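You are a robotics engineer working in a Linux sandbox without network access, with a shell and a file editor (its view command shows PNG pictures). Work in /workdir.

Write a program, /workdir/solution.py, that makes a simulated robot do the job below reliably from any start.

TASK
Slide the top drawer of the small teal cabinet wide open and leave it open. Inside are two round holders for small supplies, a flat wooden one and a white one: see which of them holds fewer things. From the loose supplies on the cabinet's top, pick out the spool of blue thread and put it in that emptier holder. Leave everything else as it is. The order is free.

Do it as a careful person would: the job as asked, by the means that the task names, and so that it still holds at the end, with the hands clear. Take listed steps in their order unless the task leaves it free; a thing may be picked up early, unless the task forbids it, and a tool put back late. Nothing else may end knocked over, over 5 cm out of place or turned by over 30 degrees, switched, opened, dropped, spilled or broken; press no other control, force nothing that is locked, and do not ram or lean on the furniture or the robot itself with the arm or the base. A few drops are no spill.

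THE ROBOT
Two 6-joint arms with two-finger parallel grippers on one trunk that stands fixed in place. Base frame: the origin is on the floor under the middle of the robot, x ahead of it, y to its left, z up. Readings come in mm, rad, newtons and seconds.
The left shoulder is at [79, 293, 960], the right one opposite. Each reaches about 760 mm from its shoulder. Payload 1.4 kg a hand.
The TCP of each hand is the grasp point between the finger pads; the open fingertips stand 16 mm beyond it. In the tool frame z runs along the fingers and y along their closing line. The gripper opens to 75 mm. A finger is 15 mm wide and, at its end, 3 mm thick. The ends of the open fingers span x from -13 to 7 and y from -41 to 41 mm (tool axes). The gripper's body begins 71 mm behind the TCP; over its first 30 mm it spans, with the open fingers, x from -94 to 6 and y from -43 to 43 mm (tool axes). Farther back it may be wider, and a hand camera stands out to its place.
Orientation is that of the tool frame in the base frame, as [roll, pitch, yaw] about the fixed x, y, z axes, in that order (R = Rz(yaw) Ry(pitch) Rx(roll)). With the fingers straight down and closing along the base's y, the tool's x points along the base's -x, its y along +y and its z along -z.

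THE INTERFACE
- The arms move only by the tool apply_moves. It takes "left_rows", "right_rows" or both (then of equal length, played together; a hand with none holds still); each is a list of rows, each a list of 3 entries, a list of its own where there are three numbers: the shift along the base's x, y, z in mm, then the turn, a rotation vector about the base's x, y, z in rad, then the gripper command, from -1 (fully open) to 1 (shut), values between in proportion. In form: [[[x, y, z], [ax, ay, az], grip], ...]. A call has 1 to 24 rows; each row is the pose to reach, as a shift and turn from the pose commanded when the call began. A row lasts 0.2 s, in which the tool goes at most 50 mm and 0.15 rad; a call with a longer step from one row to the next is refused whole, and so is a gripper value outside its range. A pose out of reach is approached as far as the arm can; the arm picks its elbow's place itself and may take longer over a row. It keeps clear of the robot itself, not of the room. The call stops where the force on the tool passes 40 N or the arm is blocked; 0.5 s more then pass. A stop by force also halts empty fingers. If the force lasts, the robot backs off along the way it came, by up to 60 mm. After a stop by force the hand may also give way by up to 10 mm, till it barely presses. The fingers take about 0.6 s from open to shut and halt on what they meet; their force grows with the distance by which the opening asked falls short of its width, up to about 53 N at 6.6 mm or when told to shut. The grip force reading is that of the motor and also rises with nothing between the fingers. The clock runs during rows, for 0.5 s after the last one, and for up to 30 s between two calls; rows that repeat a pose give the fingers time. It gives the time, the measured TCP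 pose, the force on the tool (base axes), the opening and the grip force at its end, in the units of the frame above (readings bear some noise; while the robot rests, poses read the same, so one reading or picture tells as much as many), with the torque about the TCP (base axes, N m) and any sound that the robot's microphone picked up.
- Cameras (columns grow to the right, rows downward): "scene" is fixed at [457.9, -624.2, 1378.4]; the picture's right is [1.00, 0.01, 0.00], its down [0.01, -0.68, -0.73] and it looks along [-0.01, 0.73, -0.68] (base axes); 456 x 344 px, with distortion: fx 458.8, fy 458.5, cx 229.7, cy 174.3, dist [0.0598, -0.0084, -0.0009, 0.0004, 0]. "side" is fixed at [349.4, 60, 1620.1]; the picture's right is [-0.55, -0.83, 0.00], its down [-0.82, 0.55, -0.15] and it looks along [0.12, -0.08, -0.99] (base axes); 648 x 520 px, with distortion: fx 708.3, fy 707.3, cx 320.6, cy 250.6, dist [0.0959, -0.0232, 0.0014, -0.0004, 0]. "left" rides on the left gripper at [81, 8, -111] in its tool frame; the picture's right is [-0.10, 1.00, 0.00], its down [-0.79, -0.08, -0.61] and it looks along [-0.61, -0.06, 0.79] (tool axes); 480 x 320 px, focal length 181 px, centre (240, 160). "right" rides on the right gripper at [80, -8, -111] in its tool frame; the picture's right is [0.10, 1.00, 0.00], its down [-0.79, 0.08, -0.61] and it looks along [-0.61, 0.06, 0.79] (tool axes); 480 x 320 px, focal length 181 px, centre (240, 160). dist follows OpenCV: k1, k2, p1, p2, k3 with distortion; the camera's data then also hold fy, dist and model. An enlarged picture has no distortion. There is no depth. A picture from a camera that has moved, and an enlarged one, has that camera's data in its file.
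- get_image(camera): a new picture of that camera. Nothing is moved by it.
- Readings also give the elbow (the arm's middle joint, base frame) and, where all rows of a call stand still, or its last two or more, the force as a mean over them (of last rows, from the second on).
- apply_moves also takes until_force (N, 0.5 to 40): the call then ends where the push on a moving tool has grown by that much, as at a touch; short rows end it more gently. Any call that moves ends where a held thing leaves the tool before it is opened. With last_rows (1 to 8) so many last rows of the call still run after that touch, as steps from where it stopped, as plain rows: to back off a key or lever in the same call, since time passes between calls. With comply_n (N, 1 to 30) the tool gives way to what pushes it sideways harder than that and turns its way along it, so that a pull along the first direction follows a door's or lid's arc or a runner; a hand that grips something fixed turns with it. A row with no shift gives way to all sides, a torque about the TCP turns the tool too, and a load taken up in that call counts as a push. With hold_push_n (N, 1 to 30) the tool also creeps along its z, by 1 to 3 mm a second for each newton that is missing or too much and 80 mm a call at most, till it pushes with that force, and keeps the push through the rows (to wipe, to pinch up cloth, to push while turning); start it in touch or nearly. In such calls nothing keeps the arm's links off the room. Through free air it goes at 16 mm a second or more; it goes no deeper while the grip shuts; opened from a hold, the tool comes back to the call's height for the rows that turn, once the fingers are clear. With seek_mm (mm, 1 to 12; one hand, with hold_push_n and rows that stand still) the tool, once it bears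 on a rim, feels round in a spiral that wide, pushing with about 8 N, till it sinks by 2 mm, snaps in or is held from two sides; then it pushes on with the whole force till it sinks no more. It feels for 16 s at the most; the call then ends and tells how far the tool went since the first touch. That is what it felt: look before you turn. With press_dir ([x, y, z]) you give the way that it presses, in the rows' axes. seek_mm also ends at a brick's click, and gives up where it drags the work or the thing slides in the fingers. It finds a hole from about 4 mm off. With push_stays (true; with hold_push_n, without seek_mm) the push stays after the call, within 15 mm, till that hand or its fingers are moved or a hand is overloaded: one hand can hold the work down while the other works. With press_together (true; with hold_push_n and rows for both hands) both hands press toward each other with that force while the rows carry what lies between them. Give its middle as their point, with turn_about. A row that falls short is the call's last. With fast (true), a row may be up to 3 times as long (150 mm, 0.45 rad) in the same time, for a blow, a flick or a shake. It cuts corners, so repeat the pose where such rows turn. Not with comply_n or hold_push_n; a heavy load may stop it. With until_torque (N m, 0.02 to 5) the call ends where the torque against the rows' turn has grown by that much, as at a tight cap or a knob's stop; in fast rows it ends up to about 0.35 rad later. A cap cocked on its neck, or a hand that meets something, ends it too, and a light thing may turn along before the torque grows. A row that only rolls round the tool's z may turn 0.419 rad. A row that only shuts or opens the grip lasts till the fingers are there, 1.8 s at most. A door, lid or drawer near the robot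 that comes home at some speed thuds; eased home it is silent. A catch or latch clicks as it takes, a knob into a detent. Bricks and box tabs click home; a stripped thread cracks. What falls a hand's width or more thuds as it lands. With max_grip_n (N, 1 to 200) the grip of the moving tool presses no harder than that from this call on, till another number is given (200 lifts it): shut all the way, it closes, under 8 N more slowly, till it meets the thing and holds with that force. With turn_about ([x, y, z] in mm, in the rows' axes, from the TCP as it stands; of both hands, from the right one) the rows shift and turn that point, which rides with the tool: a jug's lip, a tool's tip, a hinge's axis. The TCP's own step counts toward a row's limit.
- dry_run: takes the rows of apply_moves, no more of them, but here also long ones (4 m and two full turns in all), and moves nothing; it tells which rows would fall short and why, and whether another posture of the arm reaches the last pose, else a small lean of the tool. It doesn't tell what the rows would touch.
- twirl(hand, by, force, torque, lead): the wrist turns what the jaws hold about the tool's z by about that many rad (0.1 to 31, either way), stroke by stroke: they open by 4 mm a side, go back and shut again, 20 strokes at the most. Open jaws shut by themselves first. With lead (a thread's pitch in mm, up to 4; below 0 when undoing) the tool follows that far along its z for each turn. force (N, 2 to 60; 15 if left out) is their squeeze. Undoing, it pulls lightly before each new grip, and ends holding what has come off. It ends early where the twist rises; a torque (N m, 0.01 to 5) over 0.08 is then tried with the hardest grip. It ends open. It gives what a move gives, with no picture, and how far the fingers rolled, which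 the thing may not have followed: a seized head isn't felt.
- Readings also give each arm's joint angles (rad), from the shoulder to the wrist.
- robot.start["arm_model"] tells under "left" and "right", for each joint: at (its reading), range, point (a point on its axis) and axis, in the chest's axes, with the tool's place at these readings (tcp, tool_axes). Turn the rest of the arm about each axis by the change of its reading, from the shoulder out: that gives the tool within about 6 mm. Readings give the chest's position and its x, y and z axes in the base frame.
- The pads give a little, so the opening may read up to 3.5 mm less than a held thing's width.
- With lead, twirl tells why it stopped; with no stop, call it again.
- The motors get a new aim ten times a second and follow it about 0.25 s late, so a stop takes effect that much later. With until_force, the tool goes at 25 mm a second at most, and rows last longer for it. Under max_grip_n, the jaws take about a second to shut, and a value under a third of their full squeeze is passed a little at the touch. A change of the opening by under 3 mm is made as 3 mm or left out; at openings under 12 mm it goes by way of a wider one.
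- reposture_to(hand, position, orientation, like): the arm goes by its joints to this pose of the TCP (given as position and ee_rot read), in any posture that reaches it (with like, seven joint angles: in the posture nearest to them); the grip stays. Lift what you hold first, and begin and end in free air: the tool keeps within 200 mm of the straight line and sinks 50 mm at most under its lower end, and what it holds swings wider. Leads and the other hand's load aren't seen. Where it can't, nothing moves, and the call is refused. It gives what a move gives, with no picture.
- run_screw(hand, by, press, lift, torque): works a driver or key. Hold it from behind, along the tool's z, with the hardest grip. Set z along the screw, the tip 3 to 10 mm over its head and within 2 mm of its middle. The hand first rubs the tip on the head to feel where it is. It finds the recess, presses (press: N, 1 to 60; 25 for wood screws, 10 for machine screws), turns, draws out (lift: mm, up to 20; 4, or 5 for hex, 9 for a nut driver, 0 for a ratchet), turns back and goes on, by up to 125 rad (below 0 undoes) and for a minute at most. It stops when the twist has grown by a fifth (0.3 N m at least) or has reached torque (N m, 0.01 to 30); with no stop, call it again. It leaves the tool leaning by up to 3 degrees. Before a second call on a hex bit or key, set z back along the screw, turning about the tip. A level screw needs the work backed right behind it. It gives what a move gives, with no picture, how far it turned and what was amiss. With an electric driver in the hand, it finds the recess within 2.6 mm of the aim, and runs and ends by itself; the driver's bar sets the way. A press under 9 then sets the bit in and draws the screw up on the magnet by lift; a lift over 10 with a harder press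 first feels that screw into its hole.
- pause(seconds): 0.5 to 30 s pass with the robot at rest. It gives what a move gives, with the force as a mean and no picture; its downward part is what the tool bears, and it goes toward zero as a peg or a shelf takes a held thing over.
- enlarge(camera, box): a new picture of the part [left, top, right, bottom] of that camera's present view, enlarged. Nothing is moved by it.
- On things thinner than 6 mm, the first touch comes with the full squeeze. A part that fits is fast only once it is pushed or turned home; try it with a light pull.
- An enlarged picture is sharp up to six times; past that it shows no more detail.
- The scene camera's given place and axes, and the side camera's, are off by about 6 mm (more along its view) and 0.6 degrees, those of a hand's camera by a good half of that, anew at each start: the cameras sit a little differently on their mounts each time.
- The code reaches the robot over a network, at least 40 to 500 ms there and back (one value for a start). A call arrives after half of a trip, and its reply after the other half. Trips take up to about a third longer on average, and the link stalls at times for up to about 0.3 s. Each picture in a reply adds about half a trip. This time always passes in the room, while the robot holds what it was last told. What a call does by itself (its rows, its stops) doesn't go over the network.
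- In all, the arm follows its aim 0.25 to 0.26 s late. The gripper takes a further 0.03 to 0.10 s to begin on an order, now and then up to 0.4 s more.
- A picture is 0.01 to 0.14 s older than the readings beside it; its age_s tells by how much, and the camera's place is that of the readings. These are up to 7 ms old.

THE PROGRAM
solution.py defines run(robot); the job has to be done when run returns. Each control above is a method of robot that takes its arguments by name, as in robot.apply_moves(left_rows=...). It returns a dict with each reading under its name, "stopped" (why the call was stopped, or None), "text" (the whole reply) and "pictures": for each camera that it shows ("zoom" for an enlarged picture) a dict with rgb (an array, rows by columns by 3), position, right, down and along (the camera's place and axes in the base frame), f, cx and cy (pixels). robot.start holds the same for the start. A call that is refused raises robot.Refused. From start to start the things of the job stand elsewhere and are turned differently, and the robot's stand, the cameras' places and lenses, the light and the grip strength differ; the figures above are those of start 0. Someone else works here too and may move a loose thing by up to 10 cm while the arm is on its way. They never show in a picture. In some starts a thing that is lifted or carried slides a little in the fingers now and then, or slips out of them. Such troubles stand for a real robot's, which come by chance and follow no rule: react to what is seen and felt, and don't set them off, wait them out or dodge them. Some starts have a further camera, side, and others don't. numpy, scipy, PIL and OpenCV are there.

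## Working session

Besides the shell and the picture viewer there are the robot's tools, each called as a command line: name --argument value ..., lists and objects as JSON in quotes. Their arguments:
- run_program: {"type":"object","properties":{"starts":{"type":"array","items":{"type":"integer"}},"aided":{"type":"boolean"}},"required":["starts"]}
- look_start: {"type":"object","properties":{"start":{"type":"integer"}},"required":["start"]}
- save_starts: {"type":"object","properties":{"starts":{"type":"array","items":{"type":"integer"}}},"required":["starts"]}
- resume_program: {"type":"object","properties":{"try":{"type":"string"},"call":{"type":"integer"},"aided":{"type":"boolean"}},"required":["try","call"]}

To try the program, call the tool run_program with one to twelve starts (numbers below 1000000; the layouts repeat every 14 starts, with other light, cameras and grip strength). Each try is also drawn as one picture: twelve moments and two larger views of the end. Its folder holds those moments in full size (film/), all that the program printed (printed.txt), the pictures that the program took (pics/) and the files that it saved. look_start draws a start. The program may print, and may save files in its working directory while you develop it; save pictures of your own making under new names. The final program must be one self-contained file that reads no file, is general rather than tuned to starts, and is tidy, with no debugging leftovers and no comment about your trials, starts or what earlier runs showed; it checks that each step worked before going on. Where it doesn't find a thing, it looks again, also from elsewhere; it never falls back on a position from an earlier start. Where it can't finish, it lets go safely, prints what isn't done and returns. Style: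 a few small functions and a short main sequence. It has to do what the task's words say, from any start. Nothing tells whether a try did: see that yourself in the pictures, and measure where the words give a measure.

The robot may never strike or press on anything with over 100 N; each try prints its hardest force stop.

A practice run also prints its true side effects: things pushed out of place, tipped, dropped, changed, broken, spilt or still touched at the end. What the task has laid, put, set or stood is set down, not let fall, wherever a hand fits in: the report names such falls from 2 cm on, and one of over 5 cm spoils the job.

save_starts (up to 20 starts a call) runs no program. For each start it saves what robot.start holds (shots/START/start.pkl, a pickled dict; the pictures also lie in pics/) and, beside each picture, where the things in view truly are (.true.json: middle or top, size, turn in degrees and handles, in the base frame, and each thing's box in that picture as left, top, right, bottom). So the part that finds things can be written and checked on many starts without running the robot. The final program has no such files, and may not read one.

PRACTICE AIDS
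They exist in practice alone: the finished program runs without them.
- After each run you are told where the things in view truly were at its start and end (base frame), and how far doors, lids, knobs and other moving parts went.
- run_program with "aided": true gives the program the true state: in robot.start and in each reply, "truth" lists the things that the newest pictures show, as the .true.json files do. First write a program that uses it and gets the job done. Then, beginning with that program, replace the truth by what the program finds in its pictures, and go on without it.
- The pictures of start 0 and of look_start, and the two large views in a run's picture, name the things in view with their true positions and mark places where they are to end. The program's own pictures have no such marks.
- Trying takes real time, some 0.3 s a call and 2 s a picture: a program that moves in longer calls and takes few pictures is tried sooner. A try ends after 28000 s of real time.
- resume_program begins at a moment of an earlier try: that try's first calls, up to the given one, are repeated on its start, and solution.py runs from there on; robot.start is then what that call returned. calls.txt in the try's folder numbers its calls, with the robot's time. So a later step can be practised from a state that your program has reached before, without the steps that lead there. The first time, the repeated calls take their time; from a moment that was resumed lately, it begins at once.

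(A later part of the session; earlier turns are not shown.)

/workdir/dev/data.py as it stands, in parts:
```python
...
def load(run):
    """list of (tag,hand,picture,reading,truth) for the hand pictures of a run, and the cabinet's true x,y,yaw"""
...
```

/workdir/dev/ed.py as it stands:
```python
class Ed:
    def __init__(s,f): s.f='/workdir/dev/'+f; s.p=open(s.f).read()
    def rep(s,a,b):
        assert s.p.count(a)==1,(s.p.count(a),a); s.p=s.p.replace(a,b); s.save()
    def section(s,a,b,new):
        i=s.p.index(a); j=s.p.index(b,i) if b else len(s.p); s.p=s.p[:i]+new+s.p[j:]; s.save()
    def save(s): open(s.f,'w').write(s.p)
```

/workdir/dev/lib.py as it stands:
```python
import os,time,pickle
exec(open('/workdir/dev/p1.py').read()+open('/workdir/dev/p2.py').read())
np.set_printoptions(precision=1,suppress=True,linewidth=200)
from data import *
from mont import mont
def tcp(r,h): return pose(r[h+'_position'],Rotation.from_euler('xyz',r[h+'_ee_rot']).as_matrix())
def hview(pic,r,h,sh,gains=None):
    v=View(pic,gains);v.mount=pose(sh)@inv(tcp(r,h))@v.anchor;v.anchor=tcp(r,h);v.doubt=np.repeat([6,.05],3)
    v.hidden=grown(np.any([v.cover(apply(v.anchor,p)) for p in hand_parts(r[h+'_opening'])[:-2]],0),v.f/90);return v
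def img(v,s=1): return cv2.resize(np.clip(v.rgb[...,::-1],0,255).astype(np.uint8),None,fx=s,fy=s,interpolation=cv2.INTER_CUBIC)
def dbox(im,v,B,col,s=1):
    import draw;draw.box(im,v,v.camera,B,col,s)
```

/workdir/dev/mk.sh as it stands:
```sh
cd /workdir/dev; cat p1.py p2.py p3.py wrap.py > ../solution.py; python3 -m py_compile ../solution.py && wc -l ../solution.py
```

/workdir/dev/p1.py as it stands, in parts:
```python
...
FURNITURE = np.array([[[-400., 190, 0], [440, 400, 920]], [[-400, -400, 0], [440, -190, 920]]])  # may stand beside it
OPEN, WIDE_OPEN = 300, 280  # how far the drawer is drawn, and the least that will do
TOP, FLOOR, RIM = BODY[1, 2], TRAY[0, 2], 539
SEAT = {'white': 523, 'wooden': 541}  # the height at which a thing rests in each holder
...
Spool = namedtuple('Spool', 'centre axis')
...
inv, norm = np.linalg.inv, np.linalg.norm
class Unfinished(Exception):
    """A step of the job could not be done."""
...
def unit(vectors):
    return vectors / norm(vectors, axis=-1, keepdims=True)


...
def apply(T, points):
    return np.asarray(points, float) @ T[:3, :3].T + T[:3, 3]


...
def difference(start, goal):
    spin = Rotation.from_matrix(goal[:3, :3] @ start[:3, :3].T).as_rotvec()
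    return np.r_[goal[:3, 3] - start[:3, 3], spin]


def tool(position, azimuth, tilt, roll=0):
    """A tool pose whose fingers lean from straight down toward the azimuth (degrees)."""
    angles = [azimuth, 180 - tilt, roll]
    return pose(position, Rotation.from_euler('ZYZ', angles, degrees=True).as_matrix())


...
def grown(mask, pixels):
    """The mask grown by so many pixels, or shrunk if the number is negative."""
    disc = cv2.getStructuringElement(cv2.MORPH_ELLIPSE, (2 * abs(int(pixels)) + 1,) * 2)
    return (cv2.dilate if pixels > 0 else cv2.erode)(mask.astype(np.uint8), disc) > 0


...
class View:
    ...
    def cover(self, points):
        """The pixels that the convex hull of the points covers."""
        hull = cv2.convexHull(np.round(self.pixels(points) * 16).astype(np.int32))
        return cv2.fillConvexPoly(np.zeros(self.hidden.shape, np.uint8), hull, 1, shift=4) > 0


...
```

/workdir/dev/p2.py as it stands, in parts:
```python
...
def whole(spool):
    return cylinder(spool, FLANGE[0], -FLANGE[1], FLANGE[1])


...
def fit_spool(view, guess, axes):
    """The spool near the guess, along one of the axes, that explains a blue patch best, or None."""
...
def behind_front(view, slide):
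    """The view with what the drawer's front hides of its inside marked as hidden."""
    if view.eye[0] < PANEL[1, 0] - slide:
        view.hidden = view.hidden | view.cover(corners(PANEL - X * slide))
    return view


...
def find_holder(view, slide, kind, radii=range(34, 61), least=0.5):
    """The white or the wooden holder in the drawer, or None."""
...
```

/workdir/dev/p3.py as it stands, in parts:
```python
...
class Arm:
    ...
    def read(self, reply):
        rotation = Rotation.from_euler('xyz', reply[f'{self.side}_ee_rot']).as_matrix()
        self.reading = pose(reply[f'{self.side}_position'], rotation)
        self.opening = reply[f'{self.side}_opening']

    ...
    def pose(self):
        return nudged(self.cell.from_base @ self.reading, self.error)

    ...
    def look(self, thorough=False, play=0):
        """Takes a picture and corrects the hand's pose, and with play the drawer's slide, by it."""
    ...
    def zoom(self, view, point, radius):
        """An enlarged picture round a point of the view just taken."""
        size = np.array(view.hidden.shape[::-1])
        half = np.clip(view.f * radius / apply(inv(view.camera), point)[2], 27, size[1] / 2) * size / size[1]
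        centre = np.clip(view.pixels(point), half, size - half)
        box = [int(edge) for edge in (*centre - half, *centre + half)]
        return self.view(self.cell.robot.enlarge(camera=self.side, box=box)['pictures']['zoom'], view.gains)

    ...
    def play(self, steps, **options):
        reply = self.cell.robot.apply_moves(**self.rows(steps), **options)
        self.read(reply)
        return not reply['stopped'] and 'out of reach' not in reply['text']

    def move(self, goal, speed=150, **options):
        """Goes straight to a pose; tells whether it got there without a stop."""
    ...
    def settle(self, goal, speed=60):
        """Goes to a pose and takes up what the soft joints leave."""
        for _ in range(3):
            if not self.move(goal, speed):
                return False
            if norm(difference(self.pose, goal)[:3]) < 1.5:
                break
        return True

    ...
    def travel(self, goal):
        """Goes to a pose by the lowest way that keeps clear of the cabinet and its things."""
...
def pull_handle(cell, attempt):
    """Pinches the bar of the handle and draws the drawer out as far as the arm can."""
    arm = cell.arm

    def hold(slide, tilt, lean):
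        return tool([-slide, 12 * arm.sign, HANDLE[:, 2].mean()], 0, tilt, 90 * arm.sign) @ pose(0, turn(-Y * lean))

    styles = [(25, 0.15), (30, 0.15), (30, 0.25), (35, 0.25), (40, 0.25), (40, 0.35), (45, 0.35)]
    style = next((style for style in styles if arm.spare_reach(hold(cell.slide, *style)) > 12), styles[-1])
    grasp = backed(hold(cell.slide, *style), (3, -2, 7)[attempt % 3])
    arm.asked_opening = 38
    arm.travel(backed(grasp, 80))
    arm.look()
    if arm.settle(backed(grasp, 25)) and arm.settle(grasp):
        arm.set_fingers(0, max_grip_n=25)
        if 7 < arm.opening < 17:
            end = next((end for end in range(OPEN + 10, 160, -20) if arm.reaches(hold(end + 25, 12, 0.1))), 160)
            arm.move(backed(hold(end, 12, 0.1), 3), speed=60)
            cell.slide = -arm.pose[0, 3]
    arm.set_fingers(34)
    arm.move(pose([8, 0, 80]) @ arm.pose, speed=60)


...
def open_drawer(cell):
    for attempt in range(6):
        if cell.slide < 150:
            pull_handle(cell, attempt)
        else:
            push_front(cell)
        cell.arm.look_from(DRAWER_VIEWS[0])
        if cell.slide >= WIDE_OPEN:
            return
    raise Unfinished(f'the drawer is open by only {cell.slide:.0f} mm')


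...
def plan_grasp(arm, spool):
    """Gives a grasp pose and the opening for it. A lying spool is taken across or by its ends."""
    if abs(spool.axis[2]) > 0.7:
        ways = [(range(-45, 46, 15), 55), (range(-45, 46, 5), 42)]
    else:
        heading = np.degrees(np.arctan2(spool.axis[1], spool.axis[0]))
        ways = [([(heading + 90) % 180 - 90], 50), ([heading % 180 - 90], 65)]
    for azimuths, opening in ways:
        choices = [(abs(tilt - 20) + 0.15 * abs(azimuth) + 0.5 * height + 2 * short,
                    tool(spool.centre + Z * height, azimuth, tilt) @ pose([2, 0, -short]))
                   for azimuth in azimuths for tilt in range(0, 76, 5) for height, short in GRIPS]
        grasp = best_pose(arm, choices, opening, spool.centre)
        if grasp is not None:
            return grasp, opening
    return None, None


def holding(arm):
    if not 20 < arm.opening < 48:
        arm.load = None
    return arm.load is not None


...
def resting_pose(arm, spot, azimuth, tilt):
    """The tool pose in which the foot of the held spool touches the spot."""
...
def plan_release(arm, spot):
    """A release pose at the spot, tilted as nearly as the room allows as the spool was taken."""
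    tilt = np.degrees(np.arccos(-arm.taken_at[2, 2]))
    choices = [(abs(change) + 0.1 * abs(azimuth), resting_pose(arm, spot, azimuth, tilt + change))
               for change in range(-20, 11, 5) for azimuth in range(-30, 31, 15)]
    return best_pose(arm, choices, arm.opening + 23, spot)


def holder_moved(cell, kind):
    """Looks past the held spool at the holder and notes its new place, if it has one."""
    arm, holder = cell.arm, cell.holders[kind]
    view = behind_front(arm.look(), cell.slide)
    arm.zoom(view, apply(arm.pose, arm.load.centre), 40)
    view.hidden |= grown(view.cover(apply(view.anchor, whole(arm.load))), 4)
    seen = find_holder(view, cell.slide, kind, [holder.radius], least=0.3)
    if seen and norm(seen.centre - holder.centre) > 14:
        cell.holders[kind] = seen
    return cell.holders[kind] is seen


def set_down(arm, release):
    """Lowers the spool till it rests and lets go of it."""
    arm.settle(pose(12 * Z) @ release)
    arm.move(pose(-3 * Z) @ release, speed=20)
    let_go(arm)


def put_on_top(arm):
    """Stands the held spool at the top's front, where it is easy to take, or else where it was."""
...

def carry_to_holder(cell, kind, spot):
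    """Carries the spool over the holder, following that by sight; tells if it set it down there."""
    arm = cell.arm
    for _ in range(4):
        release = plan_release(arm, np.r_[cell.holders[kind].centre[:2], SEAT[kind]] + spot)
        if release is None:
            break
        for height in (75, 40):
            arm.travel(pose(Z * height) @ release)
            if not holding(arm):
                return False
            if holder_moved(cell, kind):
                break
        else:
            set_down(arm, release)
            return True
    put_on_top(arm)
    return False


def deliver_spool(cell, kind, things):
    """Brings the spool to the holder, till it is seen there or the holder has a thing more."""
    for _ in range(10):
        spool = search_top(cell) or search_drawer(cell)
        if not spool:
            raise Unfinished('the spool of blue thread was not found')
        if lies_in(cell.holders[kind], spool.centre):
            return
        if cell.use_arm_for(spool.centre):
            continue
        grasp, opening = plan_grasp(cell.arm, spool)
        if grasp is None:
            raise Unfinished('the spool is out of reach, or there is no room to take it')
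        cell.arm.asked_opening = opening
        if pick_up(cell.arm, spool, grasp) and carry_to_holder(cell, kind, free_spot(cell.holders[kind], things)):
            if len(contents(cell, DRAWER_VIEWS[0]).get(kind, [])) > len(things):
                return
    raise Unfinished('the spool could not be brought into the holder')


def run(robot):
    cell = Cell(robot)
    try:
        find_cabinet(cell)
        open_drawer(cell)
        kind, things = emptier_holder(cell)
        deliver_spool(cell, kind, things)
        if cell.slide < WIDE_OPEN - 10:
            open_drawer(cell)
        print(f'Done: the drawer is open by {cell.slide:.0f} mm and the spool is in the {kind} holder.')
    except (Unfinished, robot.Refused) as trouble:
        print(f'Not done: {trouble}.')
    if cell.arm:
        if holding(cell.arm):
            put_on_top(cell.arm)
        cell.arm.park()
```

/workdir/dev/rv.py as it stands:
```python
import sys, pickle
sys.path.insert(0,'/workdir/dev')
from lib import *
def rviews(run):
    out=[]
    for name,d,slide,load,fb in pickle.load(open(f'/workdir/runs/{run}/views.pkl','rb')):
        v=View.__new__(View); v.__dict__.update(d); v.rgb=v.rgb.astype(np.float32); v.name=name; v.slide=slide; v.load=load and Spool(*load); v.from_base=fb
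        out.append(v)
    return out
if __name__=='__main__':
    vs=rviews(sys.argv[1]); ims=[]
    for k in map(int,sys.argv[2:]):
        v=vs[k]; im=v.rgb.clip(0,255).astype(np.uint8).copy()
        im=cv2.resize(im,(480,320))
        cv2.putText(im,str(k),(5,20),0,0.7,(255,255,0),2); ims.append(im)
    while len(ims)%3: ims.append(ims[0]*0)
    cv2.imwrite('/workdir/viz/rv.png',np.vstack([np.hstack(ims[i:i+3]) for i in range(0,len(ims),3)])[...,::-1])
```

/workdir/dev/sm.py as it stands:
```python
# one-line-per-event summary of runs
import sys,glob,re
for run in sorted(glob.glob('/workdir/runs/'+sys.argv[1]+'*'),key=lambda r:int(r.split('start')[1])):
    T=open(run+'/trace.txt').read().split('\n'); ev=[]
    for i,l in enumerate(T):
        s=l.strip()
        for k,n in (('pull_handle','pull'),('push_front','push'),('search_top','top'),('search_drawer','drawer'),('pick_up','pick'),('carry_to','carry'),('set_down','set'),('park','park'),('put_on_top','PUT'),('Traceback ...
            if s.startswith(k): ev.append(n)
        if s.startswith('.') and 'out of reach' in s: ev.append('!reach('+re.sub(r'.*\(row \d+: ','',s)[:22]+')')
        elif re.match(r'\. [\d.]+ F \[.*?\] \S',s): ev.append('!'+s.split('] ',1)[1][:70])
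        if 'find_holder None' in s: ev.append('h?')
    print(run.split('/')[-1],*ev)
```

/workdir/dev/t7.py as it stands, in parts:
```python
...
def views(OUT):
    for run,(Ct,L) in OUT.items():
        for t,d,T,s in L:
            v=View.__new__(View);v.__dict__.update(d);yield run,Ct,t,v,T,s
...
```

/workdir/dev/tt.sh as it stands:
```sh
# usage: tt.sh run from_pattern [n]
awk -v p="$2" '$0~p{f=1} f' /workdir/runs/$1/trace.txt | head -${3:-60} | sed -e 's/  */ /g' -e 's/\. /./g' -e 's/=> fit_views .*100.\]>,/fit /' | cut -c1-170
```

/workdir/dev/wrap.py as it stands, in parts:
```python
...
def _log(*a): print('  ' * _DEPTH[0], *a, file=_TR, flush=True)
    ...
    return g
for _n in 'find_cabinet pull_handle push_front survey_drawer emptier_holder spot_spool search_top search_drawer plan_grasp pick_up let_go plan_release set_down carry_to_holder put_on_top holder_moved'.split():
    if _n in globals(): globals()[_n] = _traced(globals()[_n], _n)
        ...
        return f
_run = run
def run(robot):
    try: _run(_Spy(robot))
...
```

run_program --starts '[34]' --aided true

```text
start 34: the program ran to its end; ended at 124 s after 99 calls; force stops 0; side effects: none; picture: runs/017_start34/film.png
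truly, at the start (base frame, mm): top stationery cabinet drawer middle [728.0, 10.0, 537.0], slid to 0.0 (shut 0.0, open 315.0); thread spool middle [665.0, -52.0, 641.0], turned -42.0 degrees; embossing folder lid middle [462.0, -325.0, 810.0], turned to -0.0 degrees (shut 0.0, open 78.0); press bed middle [466.0, -325.0, 804.0], slid to 0.0 (shut 0.0, open 165.0); cream note paper middle [305.0, -350.0, 760.0], its own corners [[251.0, -280.0, 760.0], [251.0, -420.0, 760.0], [359.0, -420.0, 760.0], [359.0, -280.0, 760.0]], 100% lying open; steel roller middle [550.0, -325.0, 829.0], turned to 0.0 degrees (shut 0.0, open 360.0); crank embossing press middle [550.0, -325.0, 822.0], turned -90.0 degrees; press crank middle [550.0, -427.0, 891.0], turned to 0.0 degrees (shut 0.0, open 360.0)
truly, at the end (base frame, mm): top stationery cabinet drawer middle [446.0, 10.0, 537.0], slid to 281.1 (shut 0.0, open 315.0); thread spool middle [402.0, -32.0, 545.0], turned -73.0 degrees; button dish middle [410.0, -35.0, 526.0], turned -90.0 degrees; cream note paper middle [305.0, -350.0, 760.0], its own corners [[251.0, -280.0, 760.0], [251.0, -420.0, 760.0], [359.0, -420.0, 760.0], [359.0, -280.0, 760.0]], 100% lying open; embossing folder lid middle [462.0, -325.0, 810.0], turned to -0.0 degrees (shut 0.0, open 78.0); press bed middle [466.0, -325.0, 804.0], slid to 0.0 (shut 0.0, open 165.0); steel roller middle [550.0, -325.0, 829.0], turned to 0.0 degrees (shut 0.0, open 360.0); press crank middle [550.0, -427.0, 891.0], turned to 0.0 degrees (shut 0.0, open 360.0); crank embossing press middle [550.0, -325.0, 822.0], turned -90.0 degrees
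truly, parts that move: top stationery cabinet drawer slides from 0 (shut) to 315 (open) mm: 0 at the start, 0 to 281.1 on the way, 281.1 at the end; embossing folder lid turns from 0 (shut) to 78 (open) degrees: -0 at the start, -0 to -0 on the way, -0 at the end; press bed slides from 0 (shut) to 165 (open) mm: 0 at the start, 0 to 0 on the way, 0 at the end; steel roller turns from 0 (shut) to 360 (open) degrees: 0 at the start, 0 to 0 on the way, 0 at the end; press crank turns from 0 (shut) to 360 (open) degrees: 0 at the start, 0 to 0 on the way, 0 at the end; second stationery cabinet drawer slides from 0 (shut) to 315 (open) mm: 0 at the start, 0 to 0 on the way, 0 at the end; third stationery cabinet drawer slides from 0 (shut) to 315 (open) mm: 0 at the start, 0 to 0 on the way, 0 at the end; fourth stationery cabinet drawer slides from 0 (shut) to 315 (open) mm: 0 at the start, 0 to 0 on the way, 0 at the end
The wooden holder has 3 things, the white one 0.
Done: the drawer is open by 288 mm and the spool is in the white holder.
```

```bash
cd /workdir; python3 dev/sm.py 017; grep -n "^ *T " runs/017_start34/trace.txt | awk '{$1="";print}' | cut -c1-60 | uniq | head -20; ls shots | tr '\n' ' '; grep -A3 "plan_grasp\|plan_release" runs/017_start34/trace.txt | cut -c1-150
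```

```text
017_start34 park pull top park top pick top pick carry h? set park
 T spool [ 91.3 -57.7 641. ] 0 0.0
 T spool [ 92.3 -56.2 641. ] 0 0.0
 T spool [ 92.3 -56.2 641. ] 0 n dish [-162.8 -40.3 526. ] 0
 T spool [ 92.3 -56.2 641. ] 0 281.1
 T spool [ 92.3 -56.2 641. ] 0 n dish [-162.8 -40.3 526. ] 0
 T spool [ 92.3 -56.2 641. ] 0 281.1
 T spool [ 92.3 -56.2 641. ] 0 n dish [-162.8 -40.3 526. ] 0
 T spool [ 92.3 -56.2 641. ] 0 281.1
 T spool [-162.8 -42.3 638. ] 14 n dish [-162.8 -40.3 526. ]
 T spool [-161.8 -36.3 593. ] 15 n dish [-162.8 -40.3 526. ]
 T spool [-170.8 -37.3 545. ] 0 n dish [-162.8 -40.3 526. ] 
0 1 10 1000 1001 1002 1003 1004 1005 11 12 13 14 15 16 17 18 19 2 20 21 22 23 24 25 26 27 3 4 5 6 7 8 9  plan_grasp right Spool[[ 98.3 -63.2 641.6], [0. 0. 1.]] 
 =>  [<[ 97.  -63.6 647.1] z[ 74.  20. -64.]>,55] 
 pick_up right Spool[[ 98.3 -63.2 641.6], [0. 0. 1.]] <[ 97.  -63.6 647.1] z[ 74.  20. -64.]> 
   move right <[ 45.2 -77.4 712.1] z[ 74.  20. -64.]> 150 
--
 plan_grasp right Spool[[ 98.4 -63.4 641.6], [0. 0. 1.]] 
 =>  [<[ 97.2 -63.7 647. ] z[ 74.  20. -64.]>,55] 
 pick_up right Spool[[ 98.4 -63.4 641.6], [0. 0. 1.]] <[ 97.2 -63.7 647. ] z[ 74.  20. -64.]> 
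   move right <[ 45.4 -77.6 712. ] z[ 74.  20. -64.]> 150 
--
   plan_release right [-163.5  -45.   523. ] 
   =>  <[-158.7  -46.3  551.2] z[ 55. -15. -82.]> 
   move right <[ 87.1 -67.7 670. ] z[ 72.  19. -67.]> 80 
     . 100.0 F [-4.0, -1.8, 0.7]  
```

```bash
cd /workdir; sh dev/tt.sh 017_start34 '^ pick_up' 26; sh dev/tt.sh 017_start34 '^ carry_to' 50
```

```text
 pick_up right Spool[[ 98.3 -63.2 641.6], [0.0.1.]] <[ 97.-63.6 647.1] z[ 74.20.-64.]> 
 move right <[ 45.2 -77.4 712.1] z[ 74.20.-64.]> 150 
 .62.8 F [-8.2, -4.1, 3.7] 
 => True at <[ 44.1 -79.9 707.9] z[ 73.18.-65.]> open 55.1
 T spool [ 92.3 -56.2 641.] 0 281.1
 => fit_views fit 0.61 slide 286 
 => look View err [ 0.-5.5 2.1 -2.2 -1.2 -0.2] pose <[ 42.9 -78.6 708.1] z[ 73.18.-66.]> #19
 spot_spool right View 
 => zoom View #20
 => fit_spool Spool[[ 96.1 -61.4 642.8], [0.0.1.]] 
 => Spool[[ 97.3 -61.642.3], [0.0.1.]] 
 move right <[ 70.2 -68.3 670.3] z[ 74.20.-64.]> 60 
 .64.9 F [-10.1, -4.1, 4.6] 
 => True at <[ 72.2 -64.5 674.3] z[ 75.20.-63.]> open 55.1
 move right <[ 70.2 -68.3 670.3] z[ 74.20.-64.]> 60 
 .65.8 F [-4.5, -1.9, 1.4] 
 => True at <[ 71.8 -66.8 673.1] z[ 74.20.-64.]> open 55.1
 move right <[ 70.2 -68.3 670.3] z[ 74.20.-64.]> 60 
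 .66.8 F [-2.9, -1.9, 2.9] 
 => True at <[ 69.9 -68.669.8] z[ 74.20.-64.]> open 55.1
 T spool [ 92.3 -56.2 641.] 0 281.1
 => fit_views fit 0.47 slide 286 
 => look View err [ 0.3 -4.6 2.-2.4 -1.1 -0.1] pose <[ 69.9 -67.669.4] z[ 74.20.-64.]> #21
 spot_spool right View 
 => zoom View #22
 => fit_spool Spool[[101.2 -59.9 641.1], [0.0.1.]] 
 carry_to_holder Cell white [0 0 0] 
 plan_release right [-163.5 -45.523.] 
 => <[-158.7 -46.3 551.2] z[ 55.-15.-82.]> 
 move right <[ 87.1 -67.7 670.] z[ 72.19.-67.]> 80 
 .100.0 F [-4.0, -1.8, 0.7] 
 => True at <[ 87.2 -65.4 670.9] z[ 72.19.-67.]> open 24.7
 move right <[-158.7 -46.3 670.] z[ 55.-15.-82.]> 80 
 .104.0 F [0.3, -1.2, -1.8] 
 => True at <[-153.1 -48.4 675.2] z[ 58.-16.-80.]> open 24.7
 move right <[-158.7 -46.3 626.2] z[ 55.-15.-82.]> 80 
 .105.6 F [-2.2, -1.5, 2.3] 
 => True at <[-158.2 -46.1 636.7] z[ 56.-15.-82.]> open 24.7
 holder_moved Cell white 
 T spool [-162.8 -42.3 638.] 14 n dish [-162.8 -40.3 526.] 0 281.1
 => fit_views fit 0.83 slide 286 
 => look View err [-0.7 -7.3 0.3 -2.5 -2.5 0.6] pose <[-159.1 -48.2 635.2] z[ 58.-15.-80.]> #33
 => zoom View #34
 => find_holder Holder[white, [-170.5 -44.539.], 50] 
 => False 
 move right <[-158.7 -46.3 591.2] z[ 55.-15.-82.]> 80 
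 .107.4 F [-1.3, -0.9, 4.0] 
 => True at <[-158.-43.1 591.] z[ 55.-14.-82.]> open 24.7
 holder_moved Cell white 
 T spool [-161.8 -36.3 593.] 15 n dish [-162.8 -40.3 526.] 0 281.1
 => fit_views fit 0.88 slide 286 
 => look View err [ 0.7 -7.4 -0.1 -2.4 -2.4 1.] pose <[-157.1 -42.6 590.6] z[ 55.-14.-82.]> #35
 => zoom View #36
 => find_holder None 
 => False 
 set_down right <[-158.7 -46.3 551.2] z[ 55.-15.-82.]> 
 move right <[-158.7 -46.3 563.2] z[ 55.-15.-82.]> 60 
 .109.2 F [-1.2, -0.4, 1.9] 
 => True at <[-159.4 -46.3 563.] z[ 55.-14.-82.]> open 24.7
 move right <[-158.7 -46.3 548.2] z[ 55.-15.-82.]> {'speed': 20}
 .110.8 F [-3.1, -0.8, 3.7] 
 => True at <[-159.-46.1 547.2] z[ 55.-15.-82.]> open 24.7
 let_go right 
 .112.2 F [-2.2, -1.7, 2.8] 
 => set_fingers None at <[-157.4 -44.6 548.] z[ 55.-14.-82.]> open 47.9
 move right <[-157.4 -44.6 613.] z[ 55.-14.-82.]> {'speed': 60}
 .114.2 F [1.3, 2.3, -2.8] 
 => True at <[-160.9 -48.6 603.6] z[ 54.-15.-83.]> open 47.9
 => True 
 survey_drawer Cell [[-110,15,760],10,90] 
 move right <[-110.-15.760.] z[ 17.-0.-98.]> 150 
 .118.3 F [-10.8, -9.4, 1.3] 
 => True at <[-105.8 -14.3 770.6] z[ 21.-9.-97.]> open 74.9
 T spool [-170.8 -37.3 545.] 0 n dish [-162.8 -40.3 526.] 0 281.1
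 => fit_views fit 0.59 slide 288 
 => look View err [-1.7 -4.6 1.8 -1.8 -2.1 0.9] pose <[-108.3 -11.6 773.] z[ 20.-7.-98.]> #37
```

```bash
cd /workdir; sh dev/tt.sh 017_start34 '^ pick_up' 45 | tail -21; python3 dev/rv.py 017_start34 21 22 33 34 35 36
```

```text
 => zoom View #22
 => fit_spool Spool[[101.2 -59.9 641.1], [0.0.1.]] 
 => Spool[[101.-60.641.2], [0.0.1.]] 
 move right <[ 99.8 -60.3 646.6] z[ 74.20.-64.]> 60 
 .69.0 F [-9.3, -3.3, 3.7] 
 => True at <[ 98.4 -60.5 645.2] z[ 74.20.-65.]> open 55.1
 move right <[ 99.8 -60.3 646.6] z[ 74.20.-64.]> 60 
 .70.0 F [-7.5, -1.9, 3.5] 
 => True at <[100.9 -61.1 645.6] z[ 74.20.-65.]> open 55.1
 move right <[ 99.8 -60.3 646.6] z[ 74.20.-64.]> 60 
 .71.0 F [2.6, 0.7, -1.6] 
 => True at <[ 96.1 -62.3 638.3] z[ 74.19.-65.]> open 55.1
 let_go right 
 .72.4 F [5.9, 2.4, -2.9] 
 => set_fingers None at <[ 96.3 -63.8 638.4] z[ 74.19.-65.]> open 73.0
 move right <[ 96.3 -63.8 703.4] z[ 74.19.-65.]> {'speed': 60}
 .74.4 F [4.5, 1.9, -3.4] 
 => True at <[ 94.9 -64.7 695.8] z[ 73.19.-65.]> open 73.0
 => False 
 search_top Cell 
 move right <[ 10.-10.790.] z[ 57.0.-82.]> 150 
```

View /workdir/viz/rv.png

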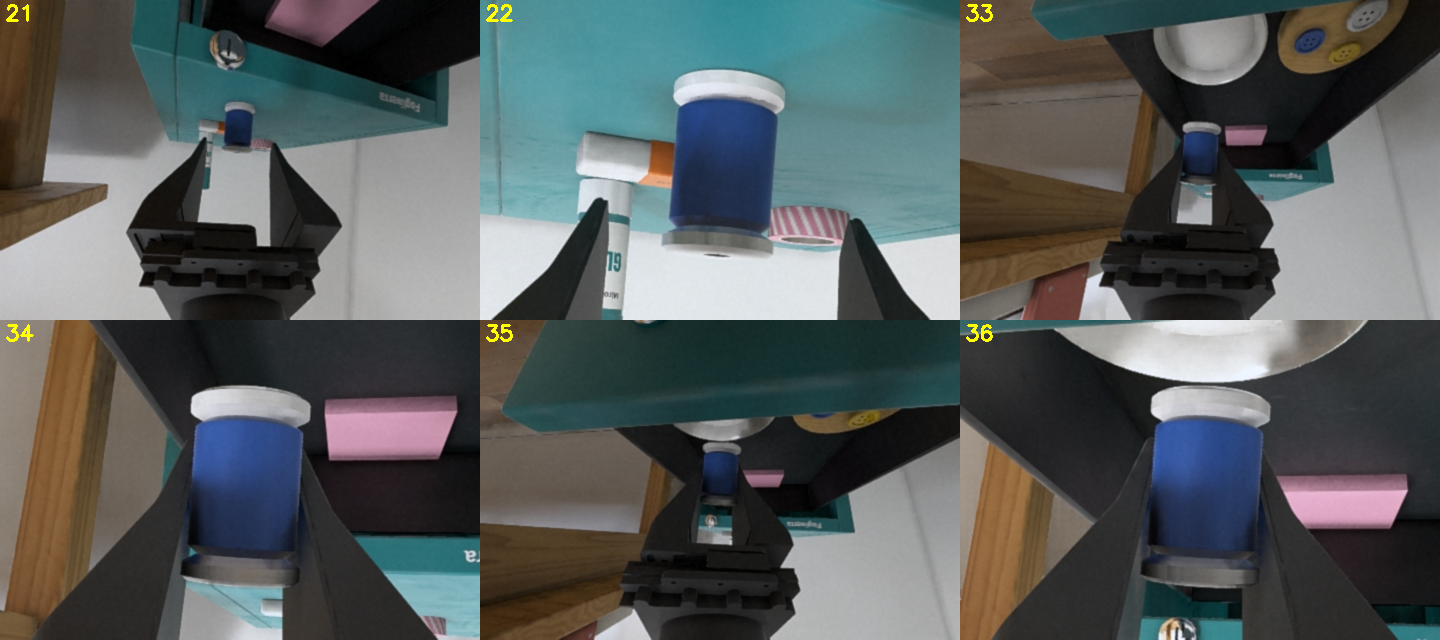

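```bash
cd /workdir; cat > dev/t23.py <<'E'
import glob,re,numpy as np
rows=[]
for f in glob.glob('/workdir/runs/01[2-9]*/trace.txt')+glob.glob('/workdir/runs/02*/trace.txt'):
    T=open(f).read().split('\n'); prev=None
    for i,l in enumerate(T):
        m=re.match(r'\s*move \w+ <\[(.*?)\] z.*> 60',l)
        if m and i+2<len(T):
            g=np.array(re.findall(r'-?\d+\.?\d*',m.group(1)),float); m2=re.search(r'at <\[(.*?)\]',T[i+2])
            if not m2: continue
            a=np.array(re.findall(r'-?\d+\.?\d*',m2.group(1)),float)
            if prev and prev[0]==i-3 and np.allclose(prev[1],g): rows.append((np.linalg.norm(prev[2]-g),np.linalg.norm(a-g),prev[3]+1))
            k=prev[3]+1 if prev and prev[0]==i-3 and np.allclose(prev[1],g) else 0
            prev=(i,g,a,k)
rows=np.array(rows)
for lo,hi in ((1.4,2),(2,2.5),(2.5,3),(3,4),(4,6),(6,9),(9,30)):
    m=(rows[:,0]>=lo)&(rows[:,0]<hi); print(lo,hi,m.sum(),np.percentile(rows[m,1],[50,75,90,100]).round(1), 'worse',(rows[m,1]>rows[m,0]).mean().round(2))
E
python3 dev/t23.py
```

```text
1.4 2 53 [1.4 2.1 3.2 9.3] worse 0.32
2 2.5 52 [1.5 2.  3.1 6.7] worse 0.17
2.5 3 38 [ 2.1  2.7  3.6 12.9] worse 0.21
3 4 47 [ 1.9  2.9  5.2 10.3] worse 0.21
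4 6 25 [2.2 3.4 5.4 7. ] worse 0.16
6 9 12 [2.8 4.4 6.8 9.6] worse 0.17
9 30 4 [6.1 7.7 8.1 8.3] worse 0.0
```

```bash
cd /workdir/dev; python3 - <<'E'
from ed import Ed
e=Ed('p1.py')
e.rep("OPEN, WIDE_OPEN = 300, 280","OPEN, WIDE_OPEN = 305, 280")
e=Ed('p3.py')
e.rep('''        for _ in range(3):
            if not self.move(goal, speed):
                return False
            if norm(difference(self.pose, goal)[:3]) < 1.5:''','''        for tolerance in (2, 2.5, 3, 3.5, 4):
            if not self.move(goal, speed):
                return False
            if norm(difference(self.pose, goal)[:3]) < tolerance:''')
e.rep("range(OPEN + 10, 160, -20)","range(OPEN + 5, 160, -20)")
e.rep('''        if cell.slide >= WIDE_OPEN:
            return
    raise Unfinished(f'the drawer is open by only {cell.slide:.0f} mm')''','''        if cell.slide >= OPEN - 10:
            break
    if cell.slide < WIDE_OPEN:
        raise Unfinished(f'the drawer is open by only {cell.slide:.0f} mm')''')
e.rep("if cell.slide < WIDE_OPEN - 10:","if cell.slide < WIDE_OPEN:")
e.rep("(range(-45, 46, 5), 42)]","(range(-90, 91, 5), 42)]")
e.section('def holder_moved','def set_down','''def follow_load(arm, view):
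    """Notes how the held spool has slid in the fingers, across the line of sight."""
    centre = apply(arm.pose, arm.load.centre)
    seen = fit_spool(arm.zoom(view, centre, 40), centre, [arm.pose[:3, :3] @ arm.load.axis])
    if seen:
        centre = view.eye + unit(seen.centre - view.eye) * norm(centre - view.eye)
        arm.load = Spool(apply(inv(arm.pose), centre) * [1, 0, 1], arm.load.axis)


def holder_moved(cell, view, kind):
    """Looks past the held spool at the holder and notes its new place, if it has one."""
    holder = cell.holders[kind]
    view.hidden |= grown(view.cover(apply(view.anchor, whole(cell.arm.load))), 4)
    seen = find_holder(behind_front(view, cell.slide), cell.slide, kind, [holder.radius], least=0.3)
    if seen and norm(seen.centre - holder.centre) > 14:
        cell.holders[kind] = seen
    return cell.holders[kind] is seen


''')
e.section('def carry_to_holder','def deliver_spool','''def carry_to_holder(cell, kind, spot):
    """Carries the spool over the holder, following both by sight; tells if it set it down there."""
    arm, heights = cell.arm, [75, 40]
    for _ in range(8):
        release = plan_release(arm, np.r_[cell.holders[kind].centre[:2], SEAT[kind]] + spot)
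        if release is None:
            break
        if not heights:
            set_down(arm, release)
            return True
        arm.travel(pose(Z * heights.pop(0)) @ release)
        if not holding(arm):
            return False
        view = arm.look()
        follow_load(arm, view)
        if holder_moved(cell, view, kind):
            heights = [75, 40]
    put_on_top(arm)
    return False


''')
E
cat t21.py
```

```text
from rv import *
import sys,glob
for run in sorted(glob.glob('/workdir/runs/'+sys.argv[1]+'*')):
    out=[]
    for k,v in enumerate(rviews(run.split('/')[-1])):
        if v.load and v.name=='zoom':
            L=v.load; s=Spool(apply(v.anchor,L.centre),v.anchor[:3,:3]@L.axis); t,f=spool_picture(v,s); b=blue_patches(v,150)
            if b: out.append(f'{(middle(b[0])-middle(t))[1]*norm(s.centre-v.eye)/v.f:.1f}/{b[0].sum()/t.sum():.2f}')
    print(run[-7:],*out,end=' | ')
```

```bash
cd /workdir/dev; cat > t24.py <<'E'
from rv import *
import sys,glob,os
for run in sorted(glob.glob('/workdir/runs/01[4-9]*')+glob.glob('/workdir/runs/02*')):
    out=[]
    if not os.path.exists(run+'/views.pkl'): continue
    for k,v in enumerate(rviews(run.split('/')[-1])):
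        if v.load and v.name=='zoom':
            L=v.load; c=apply(v.anchor,L.centre); s=fit_spool(v,c,[v.anchor[:3,:3]@L.axis])
            if s:
                n=v.eye+unit(s.centre-v.eye)*norm(c-v.eye); out.append(f'{n-c} r{norm(s.centre-v.eye)/norm(c-v.eye):.2f}')
            else: out.append('none')
    print(run[-11:],*out)
E
python3 t24.py
python3 - <<'E'
from ed import Ed
e=Ed('wrap.py')
e.rep("holder_moved'.split()","holder_moved follow_load'.split()")
e.rep("_run = run\n",'''import json, os
_MODE = json.load(open('/workdir/dev/mode.json')) if os.path.exists('/workdir/dev/mode.json') else []
_carry = carry_to_holder; _DONE = []
def carry_to_holder(cell, kind, spot):
    if _MODE and not _DONE:
        _DONE.append(1); arm = cell.arm
        rng = np.random.default_rng(int(abs(np.sum(cell.robot.start['left_position']) * 1000 + np.sum(cell.robot.start['right_position']) * 7919)))
        mode = _MODE[rng.integers(len(_MODE))]; tilt = np.degrees(np.arccos(-arm.pose[2, 2]))
        here = apply(arm.pose, arm.load.centre)
        if mode == 'topple':
            az = rng.uniform(-30, 30); arm.move(resting_pose(arm, np.r_[here[:2], TOP + 6], az, tilt - 50 if tilt > 25 else tilt + 45))
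        elif mode == 'lift': pass
        elif mode == 'drawer': arm.travel(tool([rng.uniform(-110, -10), rng.uniform(-60, 60), 690], 0, tilt - 10))
        elif mode == 'dish': arm.travel(tool([*(cell.holders[kind].centre[:2] + rng.uniform(-20, 20, 2)), 660], 0, tilt - 10))
        elif mode == 'floor':
            r = plan_release(arm, np.array([-cell.slide + 200, rng.uniform(-60, 60), FLOOR])); arm.travel(pose(30 * Z) @ r); arm.settle(r)
        print('INJECT', mode, arm.pose[:3, 3]); _log('INJECT', mode)
        cell.robot.apply_moves(**{arm.side + '_rows': [[[0, 0, 0], [0, 0, 0], -0.3]] * 4})
        if mode in ('floor', 'topple'):
            cell.robot.apply_moves(**{arm.side + '_rows': [[[0, 0, 20 * k], [0, 0, 0], -0.3] for k in (1, 2, 3, 3)]})
        arm.play(np.zeros((4, 6)))
    return _carry(cell, kind, spot)
_run = run
''')
E
echo '["topple","drawer","floor","drawer","lift","dish"]' > mode.json; sh mk.sh
```

```text
014_start28
014_start29 [0.87 0.3  1.33] r0.99 [0.91 0.33 1.34] r0.99
014_start30 [ 0.35 -0.08  0.52] r0.99 [ 0.33 -0.06  0.5 ] r0.99
014_start31 [-0.06  0.07 -0.1 ] r0.99 [-0.02  0.17 -0.04] r1.00
014_start32 [-0.72 -0.6  -1.79] r0.99 [-0.77 -0.62 -1.88] r0.99
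014_start33 [ 0.2  -0.34  0.74] r1.01 [ 0.27 -0.19  0.83] r1.02
014_start34
014_start35 [0.43 0.11 0.8 ] r0.99 [0.46 0.15 0.83] r0.99
014_start36 [3.58 0.27 5.92] r1.01 [ 3.23 -0.03  6.38] r1.00
014_start37 [0.02 0.24 0.05] r1.04 [0.15 0.15 0.41] r1.03
014_start38 [-0.38 -0.26 -0.98] r1.00 [-0.35 -0.23 -0.82] r1.00
014_start39 [-0.17  0.38 -0.5 ] r1.07 [-0.16  0.4  -0.49] r1.07
016_start28 [0.12 0.02 0.27] r1.02 [ 0.26 -0.08  0.58] r1.01
016_start32 [0.2  0.29 0.54] r1.07 [0.27 0.42 0.73] r1.06
016_start34
016_start38
017_start34 [ 0.49 -0.2   1.62] r1.01 [ 0.55 -0.32  1.69] r1.02
1036 ../solution.py
```

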